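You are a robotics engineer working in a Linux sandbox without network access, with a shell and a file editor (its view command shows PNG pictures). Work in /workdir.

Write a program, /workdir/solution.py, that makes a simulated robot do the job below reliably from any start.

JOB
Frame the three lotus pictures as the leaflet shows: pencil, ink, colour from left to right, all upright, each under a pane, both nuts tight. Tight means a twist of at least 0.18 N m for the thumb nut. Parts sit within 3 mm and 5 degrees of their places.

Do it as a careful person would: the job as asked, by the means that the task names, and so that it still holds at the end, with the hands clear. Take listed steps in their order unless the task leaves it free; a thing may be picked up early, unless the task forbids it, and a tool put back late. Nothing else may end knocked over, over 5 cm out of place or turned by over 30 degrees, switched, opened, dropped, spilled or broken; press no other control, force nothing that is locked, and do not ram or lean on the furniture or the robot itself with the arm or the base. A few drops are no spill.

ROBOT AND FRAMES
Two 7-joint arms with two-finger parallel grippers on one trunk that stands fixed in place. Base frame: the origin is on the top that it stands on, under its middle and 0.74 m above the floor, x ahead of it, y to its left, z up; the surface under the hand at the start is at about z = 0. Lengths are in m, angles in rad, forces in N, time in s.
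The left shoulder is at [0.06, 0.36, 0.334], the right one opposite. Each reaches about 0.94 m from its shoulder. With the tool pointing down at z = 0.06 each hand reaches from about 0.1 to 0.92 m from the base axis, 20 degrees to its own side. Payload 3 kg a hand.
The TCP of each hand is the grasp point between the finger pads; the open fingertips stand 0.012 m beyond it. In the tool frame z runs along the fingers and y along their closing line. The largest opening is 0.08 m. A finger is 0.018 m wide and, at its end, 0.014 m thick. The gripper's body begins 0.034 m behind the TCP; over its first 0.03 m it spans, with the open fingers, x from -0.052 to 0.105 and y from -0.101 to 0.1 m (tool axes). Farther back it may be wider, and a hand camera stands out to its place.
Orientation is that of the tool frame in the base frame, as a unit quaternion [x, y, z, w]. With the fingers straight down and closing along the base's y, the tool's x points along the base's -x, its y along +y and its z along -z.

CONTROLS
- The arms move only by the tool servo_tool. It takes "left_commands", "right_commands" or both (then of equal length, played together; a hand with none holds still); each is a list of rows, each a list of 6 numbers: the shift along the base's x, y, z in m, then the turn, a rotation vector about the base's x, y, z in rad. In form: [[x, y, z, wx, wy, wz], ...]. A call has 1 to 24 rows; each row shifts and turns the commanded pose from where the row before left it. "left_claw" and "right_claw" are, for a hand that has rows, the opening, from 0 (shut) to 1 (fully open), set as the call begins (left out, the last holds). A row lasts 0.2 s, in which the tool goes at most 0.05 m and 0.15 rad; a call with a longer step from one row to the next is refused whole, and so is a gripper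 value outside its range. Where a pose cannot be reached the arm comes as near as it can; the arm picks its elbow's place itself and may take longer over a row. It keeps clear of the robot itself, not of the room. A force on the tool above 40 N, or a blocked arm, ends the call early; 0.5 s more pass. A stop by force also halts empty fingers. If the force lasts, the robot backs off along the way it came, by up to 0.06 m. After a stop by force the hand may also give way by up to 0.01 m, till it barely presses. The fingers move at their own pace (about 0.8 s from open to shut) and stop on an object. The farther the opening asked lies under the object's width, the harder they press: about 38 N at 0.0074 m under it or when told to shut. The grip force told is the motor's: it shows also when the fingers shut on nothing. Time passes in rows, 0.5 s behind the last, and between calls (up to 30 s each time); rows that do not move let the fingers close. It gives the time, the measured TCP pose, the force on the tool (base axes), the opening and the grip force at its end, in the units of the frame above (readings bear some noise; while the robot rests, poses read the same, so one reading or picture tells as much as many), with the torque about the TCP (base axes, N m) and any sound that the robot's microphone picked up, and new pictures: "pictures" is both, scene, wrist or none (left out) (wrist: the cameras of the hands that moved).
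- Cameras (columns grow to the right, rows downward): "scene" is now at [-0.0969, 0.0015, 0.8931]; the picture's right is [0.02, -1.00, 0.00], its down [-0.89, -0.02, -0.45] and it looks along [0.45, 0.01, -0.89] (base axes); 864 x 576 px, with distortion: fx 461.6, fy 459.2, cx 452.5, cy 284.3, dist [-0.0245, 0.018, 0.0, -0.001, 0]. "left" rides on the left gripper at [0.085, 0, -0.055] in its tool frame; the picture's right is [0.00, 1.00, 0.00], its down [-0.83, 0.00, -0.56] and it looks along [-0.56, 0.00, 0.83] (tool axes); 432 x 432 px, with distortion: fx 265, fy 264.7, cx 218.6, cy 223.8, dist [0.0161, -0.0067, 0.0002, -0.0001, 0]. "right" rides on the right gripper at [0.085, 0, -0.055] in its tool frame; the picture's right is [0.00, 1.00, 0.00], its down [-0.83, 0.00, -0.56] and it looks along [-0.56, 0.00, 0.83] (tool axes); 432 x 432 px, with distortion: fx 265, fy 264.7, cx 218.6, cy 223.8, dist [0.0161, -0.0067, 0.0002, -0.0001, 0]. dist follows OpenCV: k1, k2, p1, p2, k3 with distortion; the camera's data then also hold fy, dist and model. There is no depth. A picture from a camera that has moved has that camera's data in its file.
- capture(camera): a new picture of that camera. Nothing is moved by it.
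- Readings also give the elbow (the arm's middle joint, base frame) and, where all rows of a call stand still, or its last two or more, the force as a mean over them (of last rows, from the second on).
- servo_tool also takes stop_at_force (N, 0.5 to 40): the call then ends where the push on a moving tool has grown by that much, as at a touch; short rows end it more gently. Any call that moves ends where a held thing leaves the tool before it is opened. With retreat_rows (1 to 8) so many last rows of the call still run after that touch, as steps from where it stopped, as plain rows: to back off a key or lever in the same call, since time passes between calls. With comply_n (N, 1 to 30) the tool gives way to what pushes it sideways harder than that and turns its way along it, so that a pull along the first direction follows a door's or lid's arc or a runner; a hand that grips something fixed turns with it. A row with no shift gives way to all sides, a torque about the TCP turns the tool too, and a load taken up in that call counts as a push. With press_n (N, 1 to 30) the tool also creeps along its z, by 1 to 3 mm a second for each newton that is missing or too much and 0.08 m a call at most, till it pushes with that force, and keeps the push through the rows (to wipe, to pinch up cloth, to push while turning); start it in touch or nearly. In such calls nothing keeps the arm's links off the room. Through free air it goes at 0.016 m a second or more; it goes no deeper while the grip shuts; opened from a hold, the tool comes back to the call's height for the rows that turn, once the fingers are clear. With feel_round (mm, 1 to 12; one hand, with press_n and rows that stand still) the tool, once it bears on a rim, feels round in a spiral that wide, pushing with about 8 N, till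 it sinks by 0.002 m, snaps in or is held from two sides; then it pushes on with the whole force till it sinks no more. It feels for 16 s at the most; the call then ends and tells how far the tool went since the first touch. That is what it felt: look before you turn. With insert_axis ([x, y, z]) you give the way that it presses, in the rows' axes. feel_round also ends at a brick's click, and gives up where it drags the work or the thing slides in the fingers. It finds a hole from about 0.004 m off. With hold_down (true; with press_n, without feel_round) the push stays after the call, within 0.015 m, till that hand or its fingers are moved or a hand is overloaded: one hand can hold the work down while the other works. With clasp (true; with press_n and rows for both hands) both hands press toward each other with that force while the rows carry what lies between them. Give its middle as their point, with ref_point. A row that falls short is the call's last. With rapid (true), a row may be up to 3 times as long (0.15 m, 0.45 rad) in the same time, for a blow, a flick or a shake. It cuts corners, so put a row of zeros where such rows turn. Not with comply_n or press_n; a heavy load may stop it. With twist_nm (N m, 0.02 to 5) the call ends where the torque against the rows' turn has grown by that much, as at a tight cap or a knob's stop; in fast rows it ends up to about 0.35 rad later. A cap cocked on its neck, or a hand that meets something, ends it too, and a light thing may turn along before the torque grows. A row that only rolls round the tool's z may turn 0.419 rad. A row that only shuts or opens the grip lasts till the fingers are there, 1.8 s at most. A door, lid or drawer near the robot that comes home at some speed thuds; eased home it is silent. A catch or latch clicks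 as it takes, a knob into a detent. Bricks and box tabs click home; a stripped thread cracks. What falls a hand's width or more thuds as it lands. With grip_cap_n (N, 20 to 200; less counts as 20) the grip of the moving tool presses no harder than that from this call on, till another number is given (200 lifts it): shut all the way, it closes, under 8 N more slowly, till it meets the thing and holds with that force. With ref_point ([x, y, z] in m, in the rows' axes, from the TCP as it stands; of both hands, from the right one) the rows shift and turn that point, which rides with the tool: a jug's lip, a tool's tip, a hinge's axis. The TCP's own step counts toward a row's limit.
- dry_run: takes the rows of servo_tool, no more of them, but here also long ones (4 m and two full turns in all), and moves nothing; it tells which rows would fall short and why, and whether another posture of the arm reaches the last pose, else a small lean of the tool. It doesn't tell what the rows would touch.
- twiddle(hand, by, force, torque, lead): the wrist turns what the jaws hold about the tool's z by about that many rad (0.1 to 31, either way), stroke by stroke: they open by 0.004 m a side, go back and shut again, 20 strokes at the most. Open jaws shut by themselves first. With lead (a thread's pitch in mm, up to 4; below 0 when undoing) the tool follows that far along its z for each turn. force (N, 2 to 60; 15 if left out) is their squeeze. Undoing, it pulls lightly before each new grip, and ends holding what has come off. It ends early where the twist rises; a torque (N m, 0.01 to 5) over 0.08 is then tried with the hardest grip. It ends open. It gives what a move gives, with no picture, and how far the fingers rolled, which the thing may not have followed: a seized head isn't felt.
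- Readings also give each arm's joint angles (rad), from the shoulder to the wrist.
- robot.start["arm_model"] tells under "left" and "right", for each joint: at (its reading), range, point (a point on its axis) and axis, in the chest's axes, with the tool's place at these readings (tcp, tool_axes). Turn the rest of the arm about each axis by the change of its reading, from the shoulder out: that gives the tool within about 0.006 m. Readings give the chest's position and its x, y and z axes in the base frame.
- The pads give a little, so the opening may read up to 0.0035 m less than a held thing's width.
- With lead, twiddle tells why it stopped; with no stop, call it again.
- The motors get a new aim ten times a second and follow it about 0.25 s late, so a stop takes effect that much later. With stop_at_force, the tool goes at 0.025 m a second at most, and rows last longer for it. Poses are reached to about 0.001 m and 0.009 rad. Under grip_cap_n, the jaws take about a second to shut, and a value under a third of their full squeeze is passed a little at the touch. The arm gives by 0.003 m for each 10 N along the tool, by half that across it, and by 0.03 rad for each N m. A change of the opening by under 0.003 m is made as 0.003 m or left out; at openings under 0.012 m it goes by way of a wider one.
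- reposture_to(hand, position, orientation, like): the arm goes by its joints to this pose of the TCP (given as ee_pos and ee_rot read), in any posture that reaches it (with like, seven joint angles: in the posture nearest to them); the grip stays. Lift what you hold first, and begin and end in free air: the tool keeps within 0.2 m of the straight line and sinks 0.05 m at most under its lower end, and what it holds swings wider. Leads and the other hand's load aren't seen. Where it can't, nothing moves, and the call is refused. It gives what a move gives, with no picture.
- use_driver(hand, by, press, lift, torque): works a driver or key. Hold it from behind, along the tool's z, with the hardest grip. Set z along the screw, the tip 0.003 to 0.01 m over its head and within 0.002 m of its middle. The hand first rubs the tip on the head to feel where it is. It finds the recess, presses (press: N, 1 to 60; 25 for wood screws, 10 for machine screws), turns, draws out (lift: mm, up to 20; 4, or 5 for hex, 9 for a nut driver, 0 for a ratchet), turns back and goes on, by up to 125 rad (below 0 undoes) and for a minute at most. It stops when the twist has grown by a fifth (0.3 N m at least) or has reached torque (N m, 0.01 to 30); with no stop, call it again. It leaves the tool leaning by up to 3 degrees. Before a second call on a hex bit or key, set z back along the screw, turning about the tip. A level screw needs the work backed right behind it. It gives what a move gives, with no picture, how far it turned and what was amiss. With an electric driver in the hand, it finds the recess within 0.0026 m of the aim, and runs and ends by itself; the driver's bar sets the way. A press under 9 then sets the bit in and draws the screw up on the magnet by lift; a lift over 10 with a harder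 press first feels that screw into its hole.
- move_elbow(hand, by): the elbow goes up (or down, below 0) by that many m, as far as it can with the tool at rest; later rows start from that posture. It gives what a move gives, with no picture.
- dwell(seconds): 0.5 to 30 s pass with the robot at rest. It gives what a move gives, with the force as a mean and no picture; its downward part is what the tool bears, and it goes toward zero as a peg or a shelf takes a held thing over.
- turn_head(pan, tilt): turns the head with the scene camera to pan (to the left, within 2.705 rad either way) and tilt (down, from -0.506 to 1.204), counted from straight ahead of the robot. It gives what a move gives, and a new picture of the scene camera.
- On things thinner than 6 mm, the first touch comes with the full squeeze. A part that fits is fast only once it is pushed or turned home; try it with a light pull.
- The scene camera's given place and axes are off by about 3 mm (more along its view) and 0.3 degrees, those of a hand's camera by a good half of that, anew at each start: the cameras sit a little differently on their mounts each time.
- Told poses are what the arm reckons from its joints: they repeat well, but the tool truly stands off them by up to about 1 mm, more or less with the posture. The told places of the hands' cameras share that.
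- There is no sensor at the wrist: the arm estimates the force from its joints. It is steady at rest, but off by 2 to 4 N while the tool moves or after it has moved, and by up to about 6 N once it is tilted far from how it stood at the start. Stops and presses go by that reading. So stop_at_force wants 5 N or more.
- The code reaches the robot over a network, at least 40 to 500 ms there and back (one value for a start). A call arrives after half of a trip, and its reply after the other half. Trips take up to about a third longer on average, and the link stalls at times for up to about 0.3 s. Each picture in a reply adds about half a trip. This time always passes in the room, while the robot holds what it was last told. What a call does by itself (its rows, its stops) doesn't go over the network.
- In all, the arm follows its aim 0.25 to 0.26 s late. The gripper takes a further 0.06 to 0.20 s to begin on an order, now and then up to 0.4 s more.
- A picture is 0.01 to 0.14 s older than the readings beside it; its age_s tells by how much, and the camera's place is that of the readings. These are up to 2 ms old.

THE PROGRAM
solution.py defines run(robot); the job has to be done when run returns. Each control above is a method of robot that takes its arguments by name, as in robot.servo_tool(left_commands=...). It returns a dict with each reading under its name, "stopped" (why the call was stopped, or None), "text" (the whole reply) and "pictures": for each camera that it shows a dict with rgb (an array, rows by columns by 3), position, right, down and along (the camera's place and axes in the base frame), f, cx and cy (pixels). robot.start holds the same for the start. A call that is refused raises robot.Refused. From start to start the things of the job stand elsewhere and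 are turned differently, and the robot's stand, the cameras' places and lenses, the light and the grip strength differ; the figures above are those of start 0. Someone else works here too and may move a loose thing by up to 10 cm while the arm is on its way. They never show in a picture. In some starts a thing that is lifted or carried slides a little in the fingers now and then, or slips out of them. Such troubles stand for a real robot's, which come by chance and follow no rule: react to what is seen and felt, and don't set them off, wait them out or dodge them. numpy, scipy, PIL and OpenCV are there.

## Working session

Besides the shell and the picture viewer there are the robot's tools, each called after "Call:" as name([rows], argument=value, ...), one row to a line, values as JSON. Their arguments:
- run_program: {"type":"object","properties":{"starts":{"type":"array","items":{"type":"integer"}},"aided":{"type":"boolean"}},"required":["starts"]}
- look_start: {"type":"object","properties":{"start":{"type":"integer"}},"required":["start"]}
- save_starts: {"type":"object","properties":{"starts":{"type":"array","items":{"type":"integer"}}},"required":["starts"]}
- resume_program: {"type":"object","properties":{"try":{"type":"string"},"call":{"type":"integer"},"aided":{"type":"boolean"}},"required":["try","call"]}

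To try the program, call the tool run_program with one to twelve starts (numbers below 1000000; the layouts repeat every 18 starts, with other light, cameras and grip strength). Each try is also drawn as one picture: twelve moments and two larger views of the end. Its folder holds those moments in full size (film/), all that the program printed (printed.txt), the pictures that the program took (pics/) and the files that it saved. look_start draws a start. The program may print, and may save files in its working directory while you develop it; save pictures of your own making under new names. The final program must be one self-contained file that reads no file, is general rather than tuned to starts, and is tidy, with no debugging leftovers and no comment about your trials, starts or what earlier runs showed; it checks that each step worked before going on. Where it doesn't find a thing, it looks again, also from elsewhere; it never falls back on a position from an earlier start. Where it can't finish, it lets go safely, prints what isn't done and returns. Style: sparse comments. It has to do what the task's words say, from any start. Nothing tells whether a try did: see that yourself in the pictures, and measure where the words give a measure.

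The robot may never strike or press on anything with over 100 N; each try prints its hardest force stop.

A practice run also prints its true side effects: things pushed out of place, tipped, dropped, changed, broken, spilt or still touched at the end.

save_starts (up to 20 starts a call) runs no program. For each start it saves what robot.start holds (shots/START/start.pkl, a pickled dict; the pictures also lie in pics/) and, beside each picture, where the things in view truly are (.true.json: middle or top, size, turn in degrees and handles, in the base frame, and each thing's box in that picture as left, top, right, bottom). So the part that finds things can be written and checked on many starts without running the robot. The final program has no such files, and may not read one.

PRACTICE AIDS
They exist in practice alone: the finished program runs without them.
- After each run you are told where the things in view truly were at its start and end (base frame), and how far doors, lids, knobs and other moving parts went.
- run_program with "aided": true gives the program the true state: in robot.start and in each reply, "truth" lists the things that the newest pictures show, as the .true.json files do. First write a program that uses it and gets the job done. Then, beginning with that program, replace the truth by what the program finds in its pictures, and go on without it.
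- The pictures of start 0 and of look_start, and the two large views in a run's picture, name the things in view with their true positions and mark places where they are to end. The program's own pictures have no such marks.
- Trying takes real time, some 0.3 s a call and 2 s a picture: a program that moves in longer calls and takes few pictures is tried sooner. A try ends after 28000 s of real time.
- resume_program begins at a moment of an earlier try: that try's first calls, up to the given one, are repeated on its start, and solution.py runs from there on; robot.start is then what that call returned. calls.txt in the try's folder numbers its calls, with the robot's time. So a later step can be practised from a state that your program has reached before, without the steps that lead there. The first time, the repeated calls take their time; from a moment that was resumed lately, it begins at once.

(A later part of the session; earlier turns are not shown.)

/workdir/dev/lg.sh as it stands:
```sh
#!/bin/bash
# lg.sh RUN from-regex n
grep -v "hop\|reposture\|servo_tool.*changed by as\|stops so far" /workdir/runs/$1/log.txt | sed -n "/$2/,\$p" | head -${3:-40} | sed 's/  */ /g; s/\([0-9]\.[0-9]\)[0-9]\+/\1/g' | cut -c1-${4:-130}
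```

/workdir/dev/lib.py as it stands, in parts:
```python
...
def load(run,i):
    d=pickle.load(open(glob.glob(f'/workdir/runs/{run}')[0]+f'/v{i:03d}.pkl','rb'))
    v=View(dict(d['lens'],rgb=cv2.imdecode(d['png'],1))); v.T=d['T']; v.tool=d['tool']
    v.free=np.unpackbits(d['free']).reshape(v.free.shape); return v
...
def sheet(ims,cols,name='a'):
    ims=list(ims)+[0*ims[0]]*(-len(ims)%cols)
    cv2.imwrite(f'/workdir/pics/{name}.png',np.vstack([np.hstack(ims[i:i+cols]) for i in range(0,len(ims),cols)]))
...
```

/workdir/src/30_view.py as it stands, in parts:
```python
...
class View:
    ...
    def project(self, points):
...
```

Call:
run_program(starts=[49,46,48,50,51,52,53,18,54,55,56,57])

```text
start 49: the program ran to its end; ended at 1015 s after 470 calls; force stops 0; side effects: none; picture: runs/043_start49/film.png
truly, at the start (base frame, m): frame back middle [0.266, -0.063, 0.029], turned -90.0 degrees; pencil picture middle [0.396, 0.152, 0.017], turned -90.0 degrees; acrylic pane middle [0.396, -0.278, 0.017], turned -90.0 degrees; ink picture middle [0.266, 0.257, 0.017], turned -90.0 degrees; acrylic pane middle [0.266, -0.383, 0.017], turned -90.0 degrees; colour picture middle [0.266, 0.152, 0.017], turned -90.0 degrees; acrylic pane middle [0.266, -0.278, 0.017], turned -90.0 degrees; frame front middle [0.431, -0.063, 0.02], turned -90.0 degrees; thumb nut middle [0.346, 0.336, 0.015], turned -167.0 degrees; thumb nut middle [0.373, -0.409, 0.015], turned 132.0 degrees; framing leaflet middle [0.631, 0.033, 0.133], turned -89.0 degrees; framing board middle [0.351, -0.063, 0.008], turned -90.0 degrees
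truly, at the end (base frame, m): frame back middle [0.268, -0.054, 0.029], turned -90.0 degrees; pencil picture middle [0.269, 0.027, 0.022], turned -90.0 degrees; acrylic pane middle [0.269, 0.026, 0.026], turned -90.0 degrees; ink picture middle [0.269, -0.054, 0.022], turned -90.0 degrees; acrylic pane middle [0.269, -0.133, 0.026], turned -90.0 degrees; colour picture middle [0.269, -0.134, 0.022], turned -90.0 degrees; acrylic pane middle [0.269, -0.054, 0.026], turned -90.0 degrees; frame front middle [0.268, -0.054, 0.032], turned -90.0 degrees; thumb nut middle [0.268, 0.078, 0.044], turned 172.0 degrees; thumb nut middle [0.269, -0.186, 0.044], turned 122.0 degrees
The pictures are framed.

start 46: the program ran to its end; ended at 1027 s after 757 calls; force stops 0; side effects: none; picture: runs/043_start46/film.png
truly, at the start (base frame, m): frame back middle [0.207, 0.062, 0.029], turned 83.0 degrees; pencil picture middle [0.393, 0.295, 0.017], turned -90.0 degrees; acrylic pane middle [0.395, -0.135, 0.017], turned -90.0 degrees; ink picture middle [0.263, 0.4, 0.017], turned -90.0 degrees; acrylic pane middle [0.265, -0.24, 0.017], turned -90.0 degrees; colour picture middle [0.263, 0.295, 0.017], turned -90.0 degrees; acrylic pane middle [0.265, -0.135, 0.017], turned -90.0 degrees; frame front middle [0.429, 0.08, 0.02], turned -90.0 degrees; thumb nut middle [0.428, 0.442, 0.015], turned 81.0 degrees; thumb nut middle [0.395, -0.287, 0.015], turned -40.0 degrees; framing leaflet middle [0.626, 0.081, 0.133], turned -91.0 degrees; framing board middle [0.349, 0.08, 0.008], turned -90.0 degrees
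truly, at the end (base frame, m): frame back middle [0.265, 0.08, 0.029], turned 90.0 degrees; pencil picture middle [0.265, 0.161, 0.022], turned -90.0 degrees; acrylic pane middle [0.395, -0.135, 0.017], turned -90.0 degrees; ink picture middle [0.303, 0.341, 0.016], turned -90.0 degrees; acrylic pane middle [0.265, -0.24, 0.017], turned -90.0 degrees; colour picture middle [0.263, 0.295, 0.017], turned -90.0 degrees; acrylic pane middle [0.265, -0.135, 0.017], turned -90.0 degrees; frame front middle [0.429, 0.08, 0.02], turned -90.0 degrees; thumb nut middle [0.428, 0.442, 0.015], turned 81.0 degrees; thumb nut middle [0.395, -0.287, 0.015], turned -40.0 degrees
Setback: the picture slipped out of the fingers
Setback: the picture cannot be moved
Setback: that is not the ink picture
Setback: the picture cannot be moved
Setback: that is not the ink picture
Setback: the picture cannot be moved
Setback: that is not the ink picture
Setback: that is not the ink picture
Setback: that is not the ink picture
Setback: that is not the ink picture
Setback: that is not the ink picture
Setback: that is not the ink picture
Setback: that is not the ink picture
Setback: that is not the ink picture
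Setback: that is not the ink picture
Setback: that is not the ink picture
Setback: that is not the ink picture
Setback: that is not the ink picture
Setback: that is not the ink picture
Setback: that is not the ink picture
Not done: ink picture, colour picture, pane on the pencil picture, pane on the ink picture, pane on the colour picture, frame front, left thumb nut, right thumb nut

start 48: the program ran to its end; ended at 1217 s after 503 calls; force stops 0; side effects: none; picture: runs/043_start48/film.png
truly, at the start (base frame, m): frame back middle [0.266, 0.035, 0.029], turned -90.0 degrees; pencil picture middle [0.396, 0.25, 0.017], turned -90.0 degrees; acrylic pane middle [0.397, -0.18, 0.017], turned -90.0 degrees; ink picture middle [0.265, 0.355, 0.017], turned -90.0 degrees; acrylic pane middle [0.268, -0.285, 0.017], turned -90.0 degrees; colour picture middle [0.266, 0.25, 0.017], turned -90.0 degrees; acrylic pane middle [0.267, -0.18, 0.017], turned -90.0 degrees; frame front middle [0.431, 0.035, 0.02], turned -90.0 degrees; thumb nut middle [0.358, 0.336, 0.015], turned 6.0 degrees; thumb nut middle [0.392, -0.239, 0.015], turned -34.0 degrees; framing leaflet middle [0.63, 0.026, 0.133], turned -91.0 degrees
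truly, at the end (base frame, m): frame back middle [0.268, 0.033, 0.029], turned -91.0 degrees; pencil picture middle [0.269, 0.113, 0.022], turned -91.0 degrees; acrylic pane middle [0.269, 0.113, 0.026], turned -91.0 degrees; ink picture middle [0.269, 0.032, 0.022], turned -91.0 degrees; acrylic pane middle [0.266, -0.047, 0.026], turned -91.0 degrees; colour picture middle [0.267, -0.048, 0.022], turned -91.0 degrees; acrylic pane middle [0.269, 0.033, 0.026], turned -91.0 degrees; frame front middle [0.268, 0.033, 0.032], turned -91.0 degrees; thumb nut middle [0.269, 0.164, 0.044], turned -17.0 degrees; thumb nut middle [0.266, -0.099, 0.044], turned -35.0 degrees
Setback: the nut is not where it was
The pictures are framed.

start 50: the program ran to its end; ended at 996 s after 476 calls; force stops 0; side effects: none; picture: runs/043_start50/film.png
truly, at the start (base frame, m): frame back middle [0.251, 0.076, 0.029], turned -90.0 degrees; pencil picture middle [0.382, 0.29, 0.017], turned -90.0 degrees; acrylic pane middle [0.38, -0.14, 0.017], turned -90.0 degrees; ink picture middle [0.253, 0.396, 0.017], turned -90.0 degrees; acrylic pane middle [0.25, -0.244, 0.017], turned -90.0 degrees; colour picture middle [0.252, 0.291, 0.017], turned -90.0 degrees; acrylic pane middle [0.25, -0.139, 0.017], turned -90.0 degrees; frame front middle [0.416, 0.075, 0.02], turned -90.0 degrees; thumb nut middle [0.339, 0.381, 0.015], turned -155.0 degrees; thumb nut middle [0.419, -0.199, 0.015], turned -176.0 degrees; framing leaflet middle [0.626, 0.111, 0.133], turned -88.0 degrees
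truly, at the end (base frame, m): frame back middle [0.246, 0.073, 0.029], turned -88.0 degrees; pencil picture middle [0.242, 0.154, 0.022], turned -88.0 degrees; acrylic pane middle [0.244, 0.153, 0.026], turned -87.0 degrees; ink picture middle [0.246, 0.073, 0.022], turned -88.0 degrees; acrylic pane middle [0.249, -0.006, 0.026], turned -88.0 degrees; colour picture middle [0.25, -0.007, 0.022], turned -88.0 degrees; acrylic pane middle [0.246, 0.074, 0.026], turned -88.0 degrees; frame front middle [0.245, 0.074, 0.032], turned -88.0 degrees; thumb nut middle [0.241, 0.205, 0.044], turned -170.0 degrees; thumb nut middle [0.251, -0.058, 0.044], turned 176.0 degrees; framing leaflet middle [0.626, 0.111, 0.133], turned -88.0 degrees
The pictures are framed.

start 51: the program ran to its end; ended at 1223 s after 499 calls; force stops 0; side effects: none; picture: runs/043_start51/film.png
truly, at the start (base frame, m): frame back middle [0.224, 0.036, 0.029], turned -108.0 degrees; pencil picture middle [0.387, 0.244, 0.017], turned -90.0 degrees; acrylic pane middle [0.39, -0.186, 0.017], turned -90.0 degrees; ink picture middle [0.257, 0.348, 0.017], turned -90.0 degrees; acrylic pane middle [0.261, -0.292, 0.017], turned -90.0 degrees; colour picture middle [0.257, 0.243, 0.017], turned -90.0 degrees; acrylic pane middle [0.26, -0.187, 0.017], turned -90.0 degrees; frame front middle [0.424, 0.029, 0.02], turned -90.0 degrees; thumb nut middle [0.337, 0.346, 0.015], turned 49.0 degrees; thumb nut middle [0.429, -0.278, 0.015], turned 143.0 degrees; framing leaflet middle [0.625, 0.032, 0.133], turned -90.0 degrees; framing board middle [0.344, 0.028, 0.008], turned -90.0 degrees
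truly, at the end (base frame, m): frame back middle [0.264, 0.028, 0.029], turned -91.0 degrees; pencil picture middle [0.265, 0.108, 0.022], turned -91.0 degrees; acrylic pane middle [0.265, 0.107, 0.026], turned -91.0 degrees; ink picture middle [0.264, 0.028, 0.022], turned -91.0 degrees; acrylic pane middle [0.264, -0.053, 0.026], turned -91.0 degrees; colour picture middle [0.264, -0.052, 0.022], turned -91.0 degrees; acrylic pane middle [0.265, 0.027, 0.026], turned -91.0 degrees; frame front middle [0.264, 0.028, 0.032], turned -91.0 degrees; thumb nut middle [0.266, 0.16, 0.044], turned 26.0 degrees; thumb nut middle [0.263, -0.104, 0.044], turned 130.0 degrees
The pictures are framed.

start 52: the program ran to its end; ended at 1164 s after 471 calls; force stops 0; side effects: none; picture: runs/043_start52/film.png
truly, at the start (base frame, m): frame back middle [0.235, 0.037, 0.029], turned -90.0 degrees; pencil picture middle [0.367, 0.25, 0.017], turned -90.0 degrees; acrylic pane middle [0.363, -0.18, 0.017], turned -90.0 degrees; ink picture middle [0.237, 0.357, 0.017], turned -90.0 degrees; acrylic pane middle [0.232, -0.283, 0.017], turned -90.0 degrees; colour picture middle [0.237, 0.252, 0.017], turned -90.0 degrees; acrylic pane middle [0.233, -0.178, 0.017], turned -90.0 degrees; frame front middle [0.4, 0.035, 0.02], turned -90.0 degrees; thumb nut middle [0.333, 0.422, 0.015], turned -63.0 degrees; thumb nut middle [0.32, -0.296, 0.015], turned -153.0 degrees; framing leaflet middle [0.608, 0.049, 0.133], turned -91.0 degrees; framing board middle [0.32, 0.036, 0.008], turned -90.0 degrees
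truly, at the end (base frame, m): frame back middle [0.234, 0.028, 0.029], turned -92.0 degrees; pencil picture middle [0.238, 0.108, 0.022], turned -92.0 degrees; acrylic pane middle [0.237, 0.108, 0.026], turned -92.0 degrees; ink picture middle [0.235, 0.028, 0.022], turned -92.0 degrees; acrylic pane middle [0.231, -0.051, 0.026], turned -92.0 degrees; colour picture middle [0.231, -0.052, 0.022], turned -92.0 degrees; acrylic pane middle [0.235, 0.028, 0.025], turned -92.0 degrees; frame front middle [0.234, 0.028, 0.032], turned -92.0 degrees; thumb nut middle [0.239, 0.16, 0.044], turned -59.0 degrees; thumb nut middle [0.229, -0.104, 0.044], turned -175.0 degrees
The pictures are framed.

start 53: the program ran to its end; ended at 1414 s after 567 calls; force stops 0; side effects: none; picture: runs/043_start53/film.png
truly, at the start (base frame, m): frame back middle [0.245, 0.026, 0.029], turned -91.0 degrees; pencil picture middle [0.377, 0.24, 0.017], turned -91.0 degrees; acrylic pane middle [0.373, -0.19, 0.017], turned -91.0 degrees; ink picture middle [0.248, 0.346, 0.017], turned -91.0 degrees; acrylic pane middle [0.242, -0.294, 0.017], turned -91.0 degrees; colour picture middle [0.247, 0.241, 0.017], turned -91.0 degrees; acrylic pane middle [0.243, -0.189, 0.017], turned -91.0 degrees; frame front middle [0.41, 0.025, 0.02], turned -91.0 degrees; thumb nut middle [0.316, 0.411, 0.015], turned -121.0 degrees; thumb nut middle [0.332, -0.281, 0.015], turned -134.0 degrees; framing leaflet middle [0.63, 0.049, 0.133], turned -89.0 degrees
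truly, at the end (base frame, m): frame back middle [0.247, 0.022, 0.029], turned -92.0 degrees; pencil picture middle [0.25, 0.103, 0.022], turned -92.0 degrees; acrylic pane middle [0.25, 0.102, 0.026], turned -92.0 degrees; ink picture middle [0.247, 0.023, 0.022], turned -92.0 degrees; acrylic pane middle [0.244, -0.057, 0.026], turned -92.0 degrees; colour picture middle [0.244, -0.057, 0.022], turned -92.0 degrees; acrylic pane middle [0.247, 0.022, 0.026], turned -92.0 degrees; frame front middle [0.247, 0.023, 0.032], turned -92.0 degrees; thumb nut middle [0.251, 0.154, 0.044], turned -128.0 degrees; thumb nut middle [0.242, -0.11, 0.044], turned -161.0 degrees
Setback: the picture slipped out of the fingers
Setback: the pane slipped out of the fingers
Setback: the pane slipped out of the fingers
The pictures are framed.

start 18: the program ran to its end; ended at 1205 s after 513 calls; force stops 0; side effects: none; picture: runs/043_start18/film.png
truly, at the start (base frame, m): frame back middle [0.27, 0.03, 0.029], turned -90.0 degrees; pencil picture middle [0.4, 0.245, 0.017], turned -90.0 degrees; acrylic pane middle [0.4, -0.184, 0.017], turned -91.0 degrees; ink picture middle [0.27, 0.35, 0.017], turned -90.0 degrees; acrylic pane middle [0.27, -0.29, 0.017], turned -90.0 degrees; colour picture middle [0.27, 0.245, 0.017], turned -90.0 degrees; acrylic pane middle [0.27, -0.185, 0.017], turned -90.0 degrees; frame front middle [0.434, -0.087, 0.022], turned -97.0 degrees; thumb nut middle [0.373, 0.429, 0.015], turned 157.0 degrees; thumb nut middle [0.321, -0.359, 0.015], turned 127.0 degrees; framing leaflet middle [0.625, 0.03, 0.133], turned -90.0 degrees; framing board middle [0.355, 0.03, 0.008], turned -90.0 degrees
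truly, at the end (base frame, m): frame back middle [0.272, 0.034, 0.029], turned -91.0 degrees; pencil picture middle [0.273, 0.115, 0.022], turned -91.0 degrees; acrylic pane middle [0.273, 0.114, 0.026], turned -90.0 degrees; ink picture middle [0.272, 0.035, 0.022], turned -91.0 degrees; acrylic pane middle [0.271, -0.045, 0.026], turned -91.0 degrees; colour picture middle [0.272, -0.046, 0.022], turned -91.0 degrees; acrylic pane middle [0.272, 0.035, 0.026], turned -91.0 degrees; frame front middle [0.272, 0.035, 0.032], turned -90.0 degrees; thumb nut middle [0.273, 0.166, 0.044], turned 109.0 degrees; thumb nut middle [0.27, -0.098, 0.044], turned 112.0 degrees
The pictures are framed.

start 54: the program ran to its end; ended at 1640 s after 1077 calls; force stops 1, the hardest at 40 N; side effects: none; picture: runs/043_start54/film.png
truly, at the start (base frame, m): frame back middle [0.27, 0.03, 0.029], turned -90.0 degrees; pencil picture middle [0.4, 0.245, 0.017], turned -90.0 degrees; acrylic pane middle [0.4, -0.184, 0.017], turned -91.0 degrees; ink picture middle [0.27, 0.35, 0.017], turned -90.0 degrees; acrylic pane middle [0.27, -0.29, 0.017], turned -90.0 degrees; colour picture middle [0.27, 0.245, 0.017], turned -90.0 degrees; acrylic pane middle [0.27, -0.185, 0.017], turned -90.0 degrees; frame front middle [0.434, -0.087, 0.022], turned -97.0 degrees; thumb nut middle [0.373, 0.429, 0.015], turned 157.0 degrees; thumb nut middle [0.321, -0.359, 0.015], turned 127.0 degrees; framing leaflet middle [0.625, 0.03, 0.133], turned -90.0 degrees; framing board middle [0.355, 0.03, 0.008], turned -90.0 degrees
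truly, at the end (base frame, m): frame back middle [0.27, 0.033, 0.029], turned -90.0 degrees; pencil picture middle [0.271, 0.113, 0.022], turned -90.0 degrees; acrylic pane middle [0.4, -0.184, 0.017], turned -91.0 degrees; ink picture middle [0.404, 0.246, 0.017], turned -90.0 degrees; acrylic pane middle [0.27, -0.29, 0.017], turned -90.0 degrees; colour picture middle [0.27, 0.245, 0.017], turned -90.0 degrees; acrylic pane middle [0.27, -0.185, 0.017], turned -90.0 degrees; frame front middle [0.437, 0.033, 0.02], turned -90.0 degrees; thumb nut middle [0.373, 0.429, 0.015], turned 157.0 degrees; thumb nut middle [0.321, -0.359, 0.015], turned 127.0 degrees
Setback: the frame moved while it was looked at
Setback: the frame moved while it was looked at
Setback: the frame moved while it was looked at
Setback: the frame is not where it was
Setback: the frame is not where it was
Setback: the frame is not where it was
Setback: the picture slipped out of the fingers
Setback: the picture slipped out of the fingers
Setback: the frame is not where it was
Setback: the frame is not where it was
Setback: the frame is not where it was
Setback: the frame is not where it was
Setback: the frame is not where it was
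Setback: the frame is not where it was
Setback: the frame is not where it was
Setback: the frame is not where it was
Setback: the frame is not where it was
Setback: the frame is not where it was
Setback: the frame is not where it was
Setback: the frame is not where it was
Setback: the frame is not where it was
Setback: the frame is not where it was
Setback: the frame is not where it was
Setback: the frame is not where it was
Setback: the frame is not where it was
Setback: the frame is not where it was
Setback: the frame is not where it was
Setback: the frame is not where it was
Not done: ink picture, colour picture, pane on the pencil picture, pane on the ink picture, pane on the colour picture, frame front, left thumb nut, right thumb nut

start 55: the program ran to its end; ended at 1138 s after 502 calls; force stops 0; side effects: none; picture: runs/043_start55/film.png
truly, at the start (base frame, m): frame back middle [0.27, 0.03, 0.029], turned -90.0 degrees; pencil picture middle [0.4, 0.245, 0.017], turned -90.0 degrees; acrylic pane middle [0.4, -0.185, 0.017], turned -90.0 degrees; ink picture middle [0.27, 0.35, 0.017], turned -90.0 degrees; acrylic pane middle [0.27, -0.29, 0.017], turned -90.0 degrees; colour picture middle [0.27, 0.245, 0.017], turned -90.0 degrees; acrylic pane middle [0.27, -0.185, 0.017], turned -90.0 degrees; frame front middle [0.432, 0.059, 0.02], turned 85.0 degrees; thumb nut middle [0.352, 0.381, 0.015], turned -78.0 degrees; thumb nut middle [0.437, -0.251, 0.015], turned -25.0 degrees; framing leaflet middle [0.625, 0.03, 0.133], turned -90.0 degrees; framing board middle [0.355, 0.03, 0.008], turned -90.0 degrees
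truly, at the end (base frame, m): frame back middle [0.27, 0.031, 0.029], turned -91.0 degrees; pencil picture middle [0.272, 0.111, 0.022], turned -91.0 degrees; acrylic pane middle [0.272, 0.111, 0.026], turned -91.0 degrees; ink picture middle [0.271, 0.031, 0.022], turned -91.0 degrees; acrylic pane middle [0.269, -0.049, 0.026], turned -91.0 degrees; colour picture middle [0.27, -0.048, 0.022], turned -91.0 degrees; acrylic pane middle [0.269, 0.031, 0.026], turned -91.0 degrees; frame front middle [0.27, 0.031, 0.032], turned 89.0 degrees; thumb nut middle [0.272, 0.163, 0.044], turned -90.0 degrees; thumb nut middle [0.268, -0.101, 0.044], turned -41.0 degrees
Setback: the pane slipped out of the fingers
The pictures are framed.

start 56: the program ran to its end; ended at 1050 s after 493 calls; force stops 0; side effects: none; picture: runs/043_start56/film.png
truly, at the start (base frame, m): frame back middle [0.258, 0.035, 0.029], turned -91.0 degrees; pencil picture middle [0.392, 0.247, 0.017], turned -91.0 degrees; acrylic pane middle [0.384, -0.183, 0.017], turned -91.0 degrees; ink picture middle [0.264, 0.355, 0.017], turned -91.0 degrees; acrylic pane middle [0.252, -0.285, 0.017], turned -91.0 degrees; colour picture middle [0.262, 0.25, 0.017], turned -91.0 degrees; acrylic pane middle [0.254, -0.18, 0.017], turned -91.0 degrees; frame front middle [0.423, 0.032, 0.02], turned -91.0 degrees; thumb nut middle [0.348, 0.38, 0.015], turned 79.0 degrees; thumb nut middle [0.37, -0.326, 0.015], turned 20.0 degrees; framing leaflet middle [0.623, -0.037, 0.133], turned -90.0 degrees; framing board middle [0.343, 0.033, 0.008], turned -91.0 degrees
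truly, at the end (base frame, m): frame back middle [0.258, 0.029, 0.029], turned -92.0 degrees; pencil picture middle [0.261, 0.109, 0.022], turned -92.0 degrees; acrylic pane middle [0.26, 0.109, 0.026], turned -92.0 degrees; ink picture middle [0.259, 0.03, 0.022], turned -92.0 degrees; acrylic pane middle [0.256, -0.05, 0.026], turned -92.0 degrees; colour picture middle [0.256, -0.05, 0.022], turned -92.0 degrees; acrylic pane middle [0.259, 0.029, 0.026], turned -92.0 degrees; frame front middle [0.258, 0.029, 0.032], turned -92.0 degrees; thumb nut middle [0.263, 0.161, 0.044], turned 66.0 degrees; thumb nut middle [0.254, -0.103, 0.044], turned 5.0 degrees
Setback: the pane slipped out of the fingers
Setback: the nut slipped out of the fingers
The pictures are framed.

start 57: the program ran to its end; ended at 1809 s after 1378 calls; force stops 0; side effects: none; picture: runs/043_start57/film.png
truly, at the start (base frame, m): frame back middle [0.228, 0.048, 0.029], turned 100.0 degrees; pencil picture middle [0.385, 0.245, 0.017], turned -93.0 degrees; acrylic pane middle [0.363, -0.184, 0.017], turned -93.0 degrees; ink picture middle [0.261, 0.357, 0.017], turned -93.0 degrees; acrylic pane middle [0.228, -0.282, 0.017], turned -93.0 degrees; colour picture middle [0.255, 0.252, 0.017], turned -93.0 degrees; acrylic pane middle [0.234, -0.177, 0.017], turned -93.0 degrees; frame front middle [0.409, 0.029, 0.02], turned -93.0 degrees; thumb nut middle [0.411, 0.312, 0.015], turned 83.0 degrees; thumb nut middle [0.389, -0.244, 0.015], turned -9.0 degrees; framing leaflet middle [0.635, 0.019, 0.133], turned -90.0 degrees; framing board middle [0.329, 0.033, 0.008], turned -93.0 degrees
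truly, at the end (base frame, m): frame back middle [0.249, 0.038, 0.029], turned 86.0 degrees; pencil picture middle [0.255, 0.118, 0.022], turned -94.0 degrees; acrylic pane middle [0.254, 0.118, 0.026], turned -94.0 degrees; ink picture middle [0.25, 0.038, 0.022], turned -94.0 degrees; acrylic pane middle [0.244, -0.042, 0.026], turned -94.0 degrees; colour picture middle [0.245, -0.042, 0.022], turned -93.0 degrees; acrylic pane middle [0.249, 0.037, 0.026], turned -94.0 degrees; frame front middle [0.249, 0.038, 0.032], turned -94.0 degrees; thumb nut middle [0.257, 0.169, 0.048], turned -138.0 degrees; thumb nut middle [0.313, -0.113, 0.02], turned -100.0 degrees
Setback: the pane slipped out of the fingers
Setback: the nut slipped out of the fingers
Setback: the nut slipped out of the fingers
Setback: the nut is not where it was
Setback: the nut is not where it was
Setback: the nut is not where it was
Setback: the nut is not where it was
Setback: the nut is not where it was
Setback: the nut is not where it was
Setback: the nut is not where it was
Setback: the nut is not where it was
Setback: the nut is not where it was
Setback: the nut is not where it was
Setback: the nut is not where it was
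Setback: the nut is not where it was
Setback: the nut is not where it was
Setback: the nut is not where it was
Setback: the nut is not where it was
Setback: the nut is not where it was
Setback: the nut is not where it was
Setback: the nut is not where it was
Not done: right thumb nut, left thumb nut
```

```bash
cd /workdir && dev/lg.sh 043_start54 "v1 " 400 140 | grep -v "found\|scene" | head -64
```

```text
[13 v2 16s] sight right back [270.4 29.9 29.9 0.5 -3.3 -1.7] moved [-3.5 -4.0 2.9 0.5 -3.3 -1.7] 0.9
[17 v3 20s] sight right back [270.6 30.7 30.2 5.0 -2.0 -1.0] moved [0.2 0.8 0.3 4.4 1.3 0.6] 0.8
[19 v4 24s] sight right back [271.4 29.7 30.3 4.6 -0.5 -2.5] moved [ 0.7 -1. 0.1 -0.4 1.4 -1.4] 1.0
[21 v5 27s] sight right back [269.9 29.3 30.0 5.6 4. -0.4] moved [-1.5 -0.4 -0.3 0.9 4.5 2.1] 1.0
[23 v6 30s] sight right back [268.4 30.5 30.1 2.0 -1.9 -1.9] moved [-1.4 1.2 0.0 -3.5 -5.9 -1.5] 1.0
[25 v7 33s] sight right back [270.5 29.8 30.1 0.6 -1.5 -1.6] moved [ 2.1 -0.7 -0.0 -1.4 0.3 0.3] 0.9
[25 v7 33s] calibrate right [ 0.6 -0.5 3.1 0.9 0.1 -0.4 270.1 30.6 27. 2.4 1.4 -1.1] res 0.3
[32 v8 42s] sight left back [270.3 31.6 26.8 0.0 0.0 2.1 ] moved [ 0.2 0.9 -0.1 -2.4 -1.4 3.2] 0.4
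[36 v9 46s] sight left back [269.3 29.7 26.9 -0.0 0.0 -0.6 ] moved [-0.9 -1.8 0.1 -0.0 -0.0 -2.7] 0.4
[38 v10 49s] sight left back [269.1 26.1 27.2 -0.2 0.1 -0.0] moved [-0.2 -3.5 0.2 -0.1 0.1 0.5] 0.2
[40 v11 52s] sight left back [272.6 29.3 27.0 -0.1 -0.0 2.3] moved [ 3.4 3.2 -0.1 0.0 -0.2 2.3] 0.2
[42 v12 56s] sight left back [274.1 32.5 27.0 0.2 0.0 0.8] moved [ 1.5 3.2 -0.0 0.3 0.1 -1.4] 0.4
[44 v13 58s] sight left back [271.1 30.2 26.9 0.0 0.0 3.1 ] moved [-2.9 -2.3 -0.0 -0.1 -0.0 2.2] 0.2
[44 v13 58s] calibrate left [ -1.5 -1.8 -1.8 0.1 1.2 0.3 268.6 30.2 27.0 -9.4 -45.2 1.6 ] res 1.4
[44 v13 58s] SETBACK the frame moved while it was looked at
[56 v15 73s] best back [270.2 31.2 21.6 7.3 3.9 2.6] 0.7
[56 v15 73s] sight left back [270.7 31.5 26.8 -0.0 0.0 4.4] moved [ 0.7 1.5 -0.1 -0.0 0.0 4.4] 0.5
[60 v16 79s] sight left back [269.6 29.9 26.9 -0.0 0.0 -0.6] moved [-1.1 -1.6 0.0 0.0 0.0 -5.1] 0.4
[62 v17 82s] sight left back [269.0 28.2 26.9 -0.0 0.0 1.5] moved [-0.6 -1.6 0.0 0.0 0.0 2.1] 0.3
[64 v18 86s] sight left back [272.1 29.4 27.0 -0.0 -0.0 3.7] moved [ 3.0 1.2 0.0 -0.0 -0.0 2.1] 0.2
[66 v19 89s] sight left back [274.3 32.4 26.9 0.0 0.0 0.7] moved [ 2.2 2.9 -0.0 0.1 0.0 -3. ] 0.4
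[68 v20 92s] sight left back [271.5 30.0 26.9 0.0 0.0 2.1] moved [-2.8 -2.3 0.0 -0.0 -0.0 1.4] 0.3
[68 v20 92s] calibrate left [ -0.6 -2.3 -0.5 -2.8 1.7 0.0 269.3 30.9 27.0 -2.2 -39.3 3.7] res 1.1
[68 v20 92s] SETBACK the frame moved while it was looked at
[80 v22 106s] best back [270.4 31.2 21.5 7.1 3.9 1.5 ] 0.8
[80 v22 106s] sight left back [270.8 31.5 26.8 -0.0 0. 2.2] moved [ 0.8 1.5 -0.1 -0.0 0. 2.2] 0.4
[84 v23 112s] sight left back [270.5 29.9 26.9 -0.0 0.0 0.6] moved [-0.3 -1.6 0.0 0.0 0.0 -1.5] 0.1
[86 v24 115s] sight left back [269.0 26.3 27.1 -0.1 0.1 0.2] moved [-1.4 -3.5 0.2 -0.1 0.1 -0.4] 0.1
[88 v25 119s] sight left back [272.2 29.3 27.0 -0.1 -0.0 3.8] moved [ 3.1 3.0 -0.0 0.0 -0.2 3.6] 0.2
[90 v26 122s] sight left back [274.2 32.1 27.0 0.0 0.0 0.3] moved [ 2.0 2.7 -0.0 0.1 0.1 -3.4] 0.3
[92 v27 124s] sight left back [271.2 32.1 27.0 -0.1 -0.0 1.6] moved [-3.0 0.0 0.0 -0.1 -0.0 1.2] 0.3
[92 v27 124s] calibrate left [ -1.4 -1.5 -1.4 1.0 -0.8 0.0 268.7 30.1 27.0 -9.7 -69.7 2.5] res 1.0
[92 v27 124s] SETBACK the frame moved while it was looked at
[104 v29 139s] sight left back [270.9 31.6 26.9 -0.0 0.0 2.1 ] moved [ 0.9 1.6 -0.0 -0.0 0.0 2.1 ] 0.4
[108 v30 143s] sight left back [270.3 29.7 26.8 0.0 0.0 -0.8] moved [-0.5 -1.8 -0.0 0.0 0.0 -2.9 ] 0.1
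[110 v31 146s] sight left back [269.3 26.1 27.0 -0.0 0.0 1.0] moved [-1.0 -3.6 0.1 -0.0 0. 1.8] 0.1
[112 v32 150s] sight left back [272.3 29.5 27.0 -0.0 -0.0 2.8] moved [ 3. 3.3 -0.0 0.0 -0.0 1.8] 0.2
[114 v33 153s] sight left back [274.1 32.3 27. 0.1 0.0 0.7] moved [ 1.8 2.8 -0.0 0.1 0.1 -2.1] 0.3
[116 v34 156s] sight left back [271.2 32.3 27.0 -0.0 -0.0 2.1] moved [-2.9 0.0 0.0 -0.1 -0.0 1.4] 0.2
[116 v34 156s] calibrate left [ -1.8 -1.0 -2.1 0.4 0.3 0.2 268.8 29.8 27.0 -6.5 -103.6 3.5] res 0.9
[116 v34 156s] ASIDE front
[123 v35 165s] sight right front [ 434.1 -86.8 26.9 -11.3 10.4 -115.2] moved [ 0.1 -0.8 1.9 -10.8 10.9 -16.7] 1.0
[125 v36 167s] sight right front [ 433.9 -86.6 26.8 -11.2 10.7 -115.6] moved [-0.2 0.1 -0.0 0.1 0.3 -0.4] 1.0
[127 v36 174s] at grip [-0.2 0.4 -0.4] [ 7.2 40. 6.4 300. 0. ] 0.0 0.0
[128 v36 174s] shut 327 25.6
[137 v37 189s] sight right front [436.3 33.2 25.4 0.3 -0.1 2.6] moved [0.3 0.7 0.2 0.1 1.7 2.5] 1.0
[144 v38 198s] sight left picture [398.9 244.7 16.0 2.7 6.7 0.7] moved [-3.0 -1.2 -2.9 2.7 6.7 0.7] 1.0
[144 v38 198s] BRING picture pencil left
[146 v39 200s] sight left picture [399.2 244.4 15.8 6.4 5.9 2.3] moved [ 0.3 -0.2 -0.2 3.6 -0.7 1.5] 1.0
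[148 v39 205s] at grip [ 0.0 -0.1 -0.1] [ -2.7 0. 11. 500. 0. ] 0.0 0.0
[149 v39 206s] shut 545 18.1
[153 v40 212s] hold [-0.0 -1.3 0.1 5.1 -3.5 5.0] 1.0 29
[153 v40 212s] frame again [ -4.8 0.1 0.4 6.0 103.5 3.5] 0.7 33
[161 v40 224s] seated picture [0.6 0.0 3.7 5.1 2.4 0.2]
[164 v41 227s] hold [ 0.1 -0. 0.0 0.3 9.1 0.4] 1.0 29
[164 v41 227s] SETBACK the frame is not where it was
[180 v43 254s] sight left back [269.4 28.8 26.8 -0.2 -0.0 1.8 ] moved [-0.5 -1.2 -0.1 -0.2 -0.0 1.8 ] 0.2
[184 v44 258s] sight left back [269.2 29.6 26.7 -0.2 0.0 3. ] moved [-0.2 0.8 -0.1 -0.0 0.0 1.2 ] 0.3
[188 v45 264s] sight left picture [399.9 247.6 16.1 14.9 12.2 1.8] moved [-4.0 -2.3 -2.8 14.9 12.2 1.8] 1.0
[188 v45 264s] BRING picture pencil left
[190 v46 266s] sight left picture [400.3 247.3 15.7 8.3 9.1 1.7] moved [ 0.3 -0.2 -0.4 -6.6 -3.0 -0.0] 1.0
[192 v46 271s] at grip [ 0.1 -0.3 -0.2 ] [ -2.7 0. 11. 500. 0. ] 0.0 0.0
[193 v46 273s] shut 545 17.8
[197 v47 278s] hold [-0.1 -1.1 0.0 4.2 -5.9 -1.5] 1.0 29
```

```bash
cd /workdir && dev/lg.sh 043_start46 "slipped" 70 140 | grep -v "scene\|found nut\|found pane" | head -44; echo; dev/lg.sh 043_start57 "nut slipped" 80 140 | grep -v "scene\|found pane\|found ink\|found pencil\|found colour"| head -44
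```

```text
[108 v22 162s] SETBACK the picture slipped out of the fingers
[108 v22 162s] fell [299.9 347.0 12. 0. 0. 0.5]
[114 v23 169s] best picture [ 302.3 341.4 18.7 -230.7 -5.8 -4.4] 0.7
[114 v23 169s] sight left picture [ 302.3 341.4 18.7 -230.7 -5.8 -4.4] moved [ 2.4 -5.5 6.7 -230.7 -5.9 -5.0] 0.7
[118 v24 174s] best picture [ 302.5 341.6 19.0 -239.0 -1.8 -4.8] 0.7
[118 v24 174s] best picture [262.7 294.7 19.4 9.3 3.4 -0.7] 0.8
[118 v24 174s] tight picture (np.float64(0.0), 'picture')
[118 v24 174s] BRING picture ink left
[118 v24 174s] ASIDE picture
[122 v25 181s] best picture [262.6 294.8 19.5 -2.4 -7.3 2.1] 0.8
[122 v25 181s] sight left picture [262.7 294.8 19.0 -0.0 -0.0 1.1] moved [ 0.0 0.1 0.0 -0.0 -0.0 0.1 ] 0.8
[126 v26 186s] best picture [262.7 294.9 19.6 -0.3 -1.2 1.4 ] 0.8
[126 v26 186s] sight left picture [262.7 294.8 19.0 -0.0 -0.0 0.6] moved [ 0.0 0.0 0.0 -0. 0.0 -0.5] 0.8
[126 v26 186s] SETBACK the picture cannot be moved
[134 v27 197s] found colour 0.8 (262 293 0)
[138 v28 203s] sight left back [265.2 80.5 27.0 -0.0 -0.0 3.9] moved [ 1.2 0.5 0.0 -0.0 -0.0 -20.6] 0.9
[152 v30 220s] found ink 0.7 (303 341 0)
[152 v30 220s] best picture [ 302.3 341.7 18.7 -209.3 0.2 -6.2] 0.7
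[156 v31 225s] best picture [262.8 294.8 19.3 4.5 12.5 -3.3] 0.8
[156 v31 225s] sight left picture [262.7 294.8 19.0 -0.0 0.0 -0.1] moved [-40.6 -46.5 0.0 -0.0 0.0 -9.4] 0.8
[160 v32 231s] best picture [262.6 295.0 19.6 -8.4 -4.1 1.6] 0.8
[160 v32 231s] sight left picture [262.7 294.9 19.1 -0.0 -0.0 0.3] moved [ 0.0 0.1 0.0 -0. -0.0 0.5] 0.8
[160 v32 231s] best picture [262.6 295.0 19.6 -8.5 -4.3 1.6] 0.8
[160 v32 231s] SETBACK that is not the ink picture
[168 v33 242s] found colour 0.8 (262 293 0)
[172 v34 249s] sight left back [265.0 80.4 27.0 0.1 0.0 4.2 ] moved [ 1.0 0.4 0.0 0.1 0.0 -20.4] 0.9
[186 v36 266s] found ink 0.7 (303 341 0)
[186 v36 266s] best picture [ 302.6 341.5 19.6 -206.9 -8.0 -5.0] 0.7
[190 v37 271s] best picture [ 302.6 341.5 19.0 -232.5 5.0 -3.8] 0.7
[190 v37 271s] sight left picture [ 302.6 341.5 19.0 -232.5 5.0 -3.8] moved [ -0.7 0.1 0.0 -232.5 4. -13.0] 0.7
[194 v38 276s] best picture [262.9 294.5 19.3 20.5 18.3 -8.8] 0.8
[194 v38 276s] best picture [263. 295.0 19.6 2.8 3.1 -0.4] 0.7
[194 v38 276s] tight picture (np.float64(0.0), 'picture')
[194 v38 276s] BRING picture ink left
[194 v38 276s] ASIDE picture
[198 v39 284s] best picture [262.6 294.8 19.6 3.1 -18.5 3.5] 0.8
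[198 v39 284s] sight left picture [262.8 294.8 19.1 -0. -0.0 2.1] moved [-0.0 -0.0 0.0 0.0 -0.0 2.0] 0.8
[202 v40 289s] best picture [262.9 294.9 19.6 -6.3 1.1 1.4] 0.8
[202 v40 289s] SETBACK the picture cannot be moved
[210 v41 299s] found colour 0.8 (262 293 0)
[214 v42 306s] sight left back [264.9 80.4 27.0 -0.0 -0.0 3.8] moved [ 0.9 0.4 0.0 -0.0 -0.0 -20.7] 0.9
[228 v44 323s] found ink 0.7 (301 341 -4)
[228 v44 323s] best picture [ 302.4 341.5 18.8 -227.3 -6.0 -7.9] 0.8
[232 v45 328s] best picture [262.8 294.9 19.5 8.5 1.4 -2.0] 0.8

[443 v57 714s] SETBACK the nut slipped out of the fingers
[445 v57 715s] fell [ 334.8 -158.1 24.0 -475.1 -343.6 -62.9]
[451 v58 722s] sight right nut [ 341.3 -169.0 27.9 -0.0 -0.0 -155.1] moved [ 6.4 -10.9 3.8 500.3 305.7 -87.6] 1.0
[451 v58 722s] best front [249.3 38.7 36.3 15. -36.8 -66.5] 0.7
[451 v58 722s] BRING nut right
[453 v59 726s] sight right nut [ 341.2 -169.2 28.0 -0.0 -0.0 -155.2 ] moved [-0.0 -0.1 0.0 -0.0 -0. -0.0] 0.9
[455 v59 732s] at grip [-0.2 0.2 -0.8] [-0. 0. 1.6 -0. 0. ] 0.0 0.0
[456 v59 733s] shut 252 28.0
[458 v59 736s] servo_tool right [287.4 -81.9 58.7] F [1.5, -0.4, 0.6] [ 0.3 0.1 -0.0] w 0.0 stopped in row 7 (right hand): the held thing le
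[458 v59 736s] SETBACK the nut slipped out of the fingers
[460 v59 738s] fell [ 311.7 -112.3 46.8 35. 462.7 -77.6]
[466 v60 745s] best nut [ 310.9 -112.1 8.0 -143.6 -1346.1 -106.8] 0.5
[470 v61 750s] best nut [ 316.2 -113.4 33.5 107.0 1158.9 -99.0] 0.5
[470 v61 750s] SETBACK the nut is not where it was
[482 v63 766s] sight left front [249.5 38.3 37.4 0.2 0.1 -64.8] moved [-0.4 0.3 0.4 0.2 0.0 9.0] 1.0
[515 v69 804s] found nut 0.7 (315 -117 -3)
[519 v70 808s] best nut [ 320.4 -114.9 42.9 112.7 373.8 -75.7 ] 0.5
[523 v71 813s] best nut [ 318.9 -113.7 18.2 167.6 1240.8 -104.4 ] 0.4
[523 v71 813s] SETBACK the nut is not where it was
[535 v73 828s] sight left front [249.4 38.5 37.6 0.1 0.1 -64.9] moved [-0.5 0.5 0.6 0.1 0.1 8.8] 1.0
[568 v79 867s] found nut 0.7 (315 -117 -3)
[572 v80 871s] best nut [ 319.3 -113.8 13.5 158.3 1176.6 -102. ] 0.5
[576 v81 876s] best nut [ 318.3 -116.6 55.9 54.5 62.5 -55.6] 0.5
[576 v81 876s] SETBACK the nut is not where it was
[588 v83 892s] sight left front [249.3 38.3 37.5 0.2 -0.0 -65.0] moved [-0.6 0.3 0.5 0.2 -0.0 8.8] 0.9
[621 v89 930s] found nut 0.7 (317 -117 -3)
[625 v90 934s] best nut [ 310. -112.2 13.6 -130.2 -1352.2 -85.6] 0.4
[629 v91 938s] best nut [ 320.7 -114.8 43.4 -556.1 414.0 -28.4] 0.4
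[629 v91 938s] SETBACK the nut is not where it was
[641 v93 953s] sight left front [249.4 38.4 37.5 -0.1 0.0 -65.2] moved [-0.5 0.4 0.5 -0.1 0.0 8.5] 0.9
[674 v99 992s] found nut 0.8 (315 -117 -3)
[678 v100 996s] best nut [ 319. -113.8 17.0 149.0 1203.4 -97.4] 0.4
[682 v101 1001s] best nut [ 318.8 -113.5 16.7 166.7 1248.7 -103.7] 0.5
[682 v101 1001s] SETBACK the nut is not where it was
[694 v103 1017s] sight left front [249.5 38.5 37.4 0.0 0.0 -65.3] moved [-0.4 0.5 0.4 0.0 0.0 8.4] 1.0
[727 v109 1054s] found nut 0.6 (317 -117 -3)
[731 v110 1059s] best nut [ 319.8 -117.0 47.4 876.7 457.4 -164.7] 0.4
[735 v111 1064s] best nut [ 315.0 -114.8 42.7 142.5 1184.2 -95.1] 0.5
[735 v111 1064s] SETBACK the nut is not where it was
[747 v113 1079s] sight left front [249.1 38.6 37.7 0.2 0.1 -64.9] moved [-0.8 0.6 0.7 0.2 0.1 8.9 ] 0.9
[780 v119 1116s] found nut 0.8 (315 -117 -3)
[780 v119 1116s] best nut [ 321.4 -132.3 49.0 516.7 -801.8 -125.5] 0.7
[784 v120 1121s] best nut [ 318.7 -114.0 18.4 164.1 1205.0 -103.9] 0.4
[788 v121 1126s] best nut [ 318.3 -121.7 60.2 1072.9 -2.2 -38.5 ] 0.4
```

```bash
cd /workdir/dev && cat > t.py <<'E'
from lib import *
def crop(run,i,p,r=54,sc=4):
    v=load(run,i); c=v.project(p).round().astype(int)
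    im=cv2.copyMakeBorder(v.rgb.astype(np.uint8),*[300]*4,0)[c[1]+300-r:c[1]+300+r,c[0]+300-r:c[0]+300+r]
    return cv2.resize(im,(432,432),interpolation=cv2.INTER_CUBIC)[::-1,::-1,::-1]
sheet([crop('043_start57',60,(.313,-.113,.02)),crop('043_start57',61,(.313,-.113,.02)),crop('043_start46',23,(.29,.33,.02),130)],3)
E
python t.py; cd ..; dev/lg.sh 043_start48 "STARTED" 60 140 | grep -B8 -A3 "SETB"
```

```text
(no output)
```

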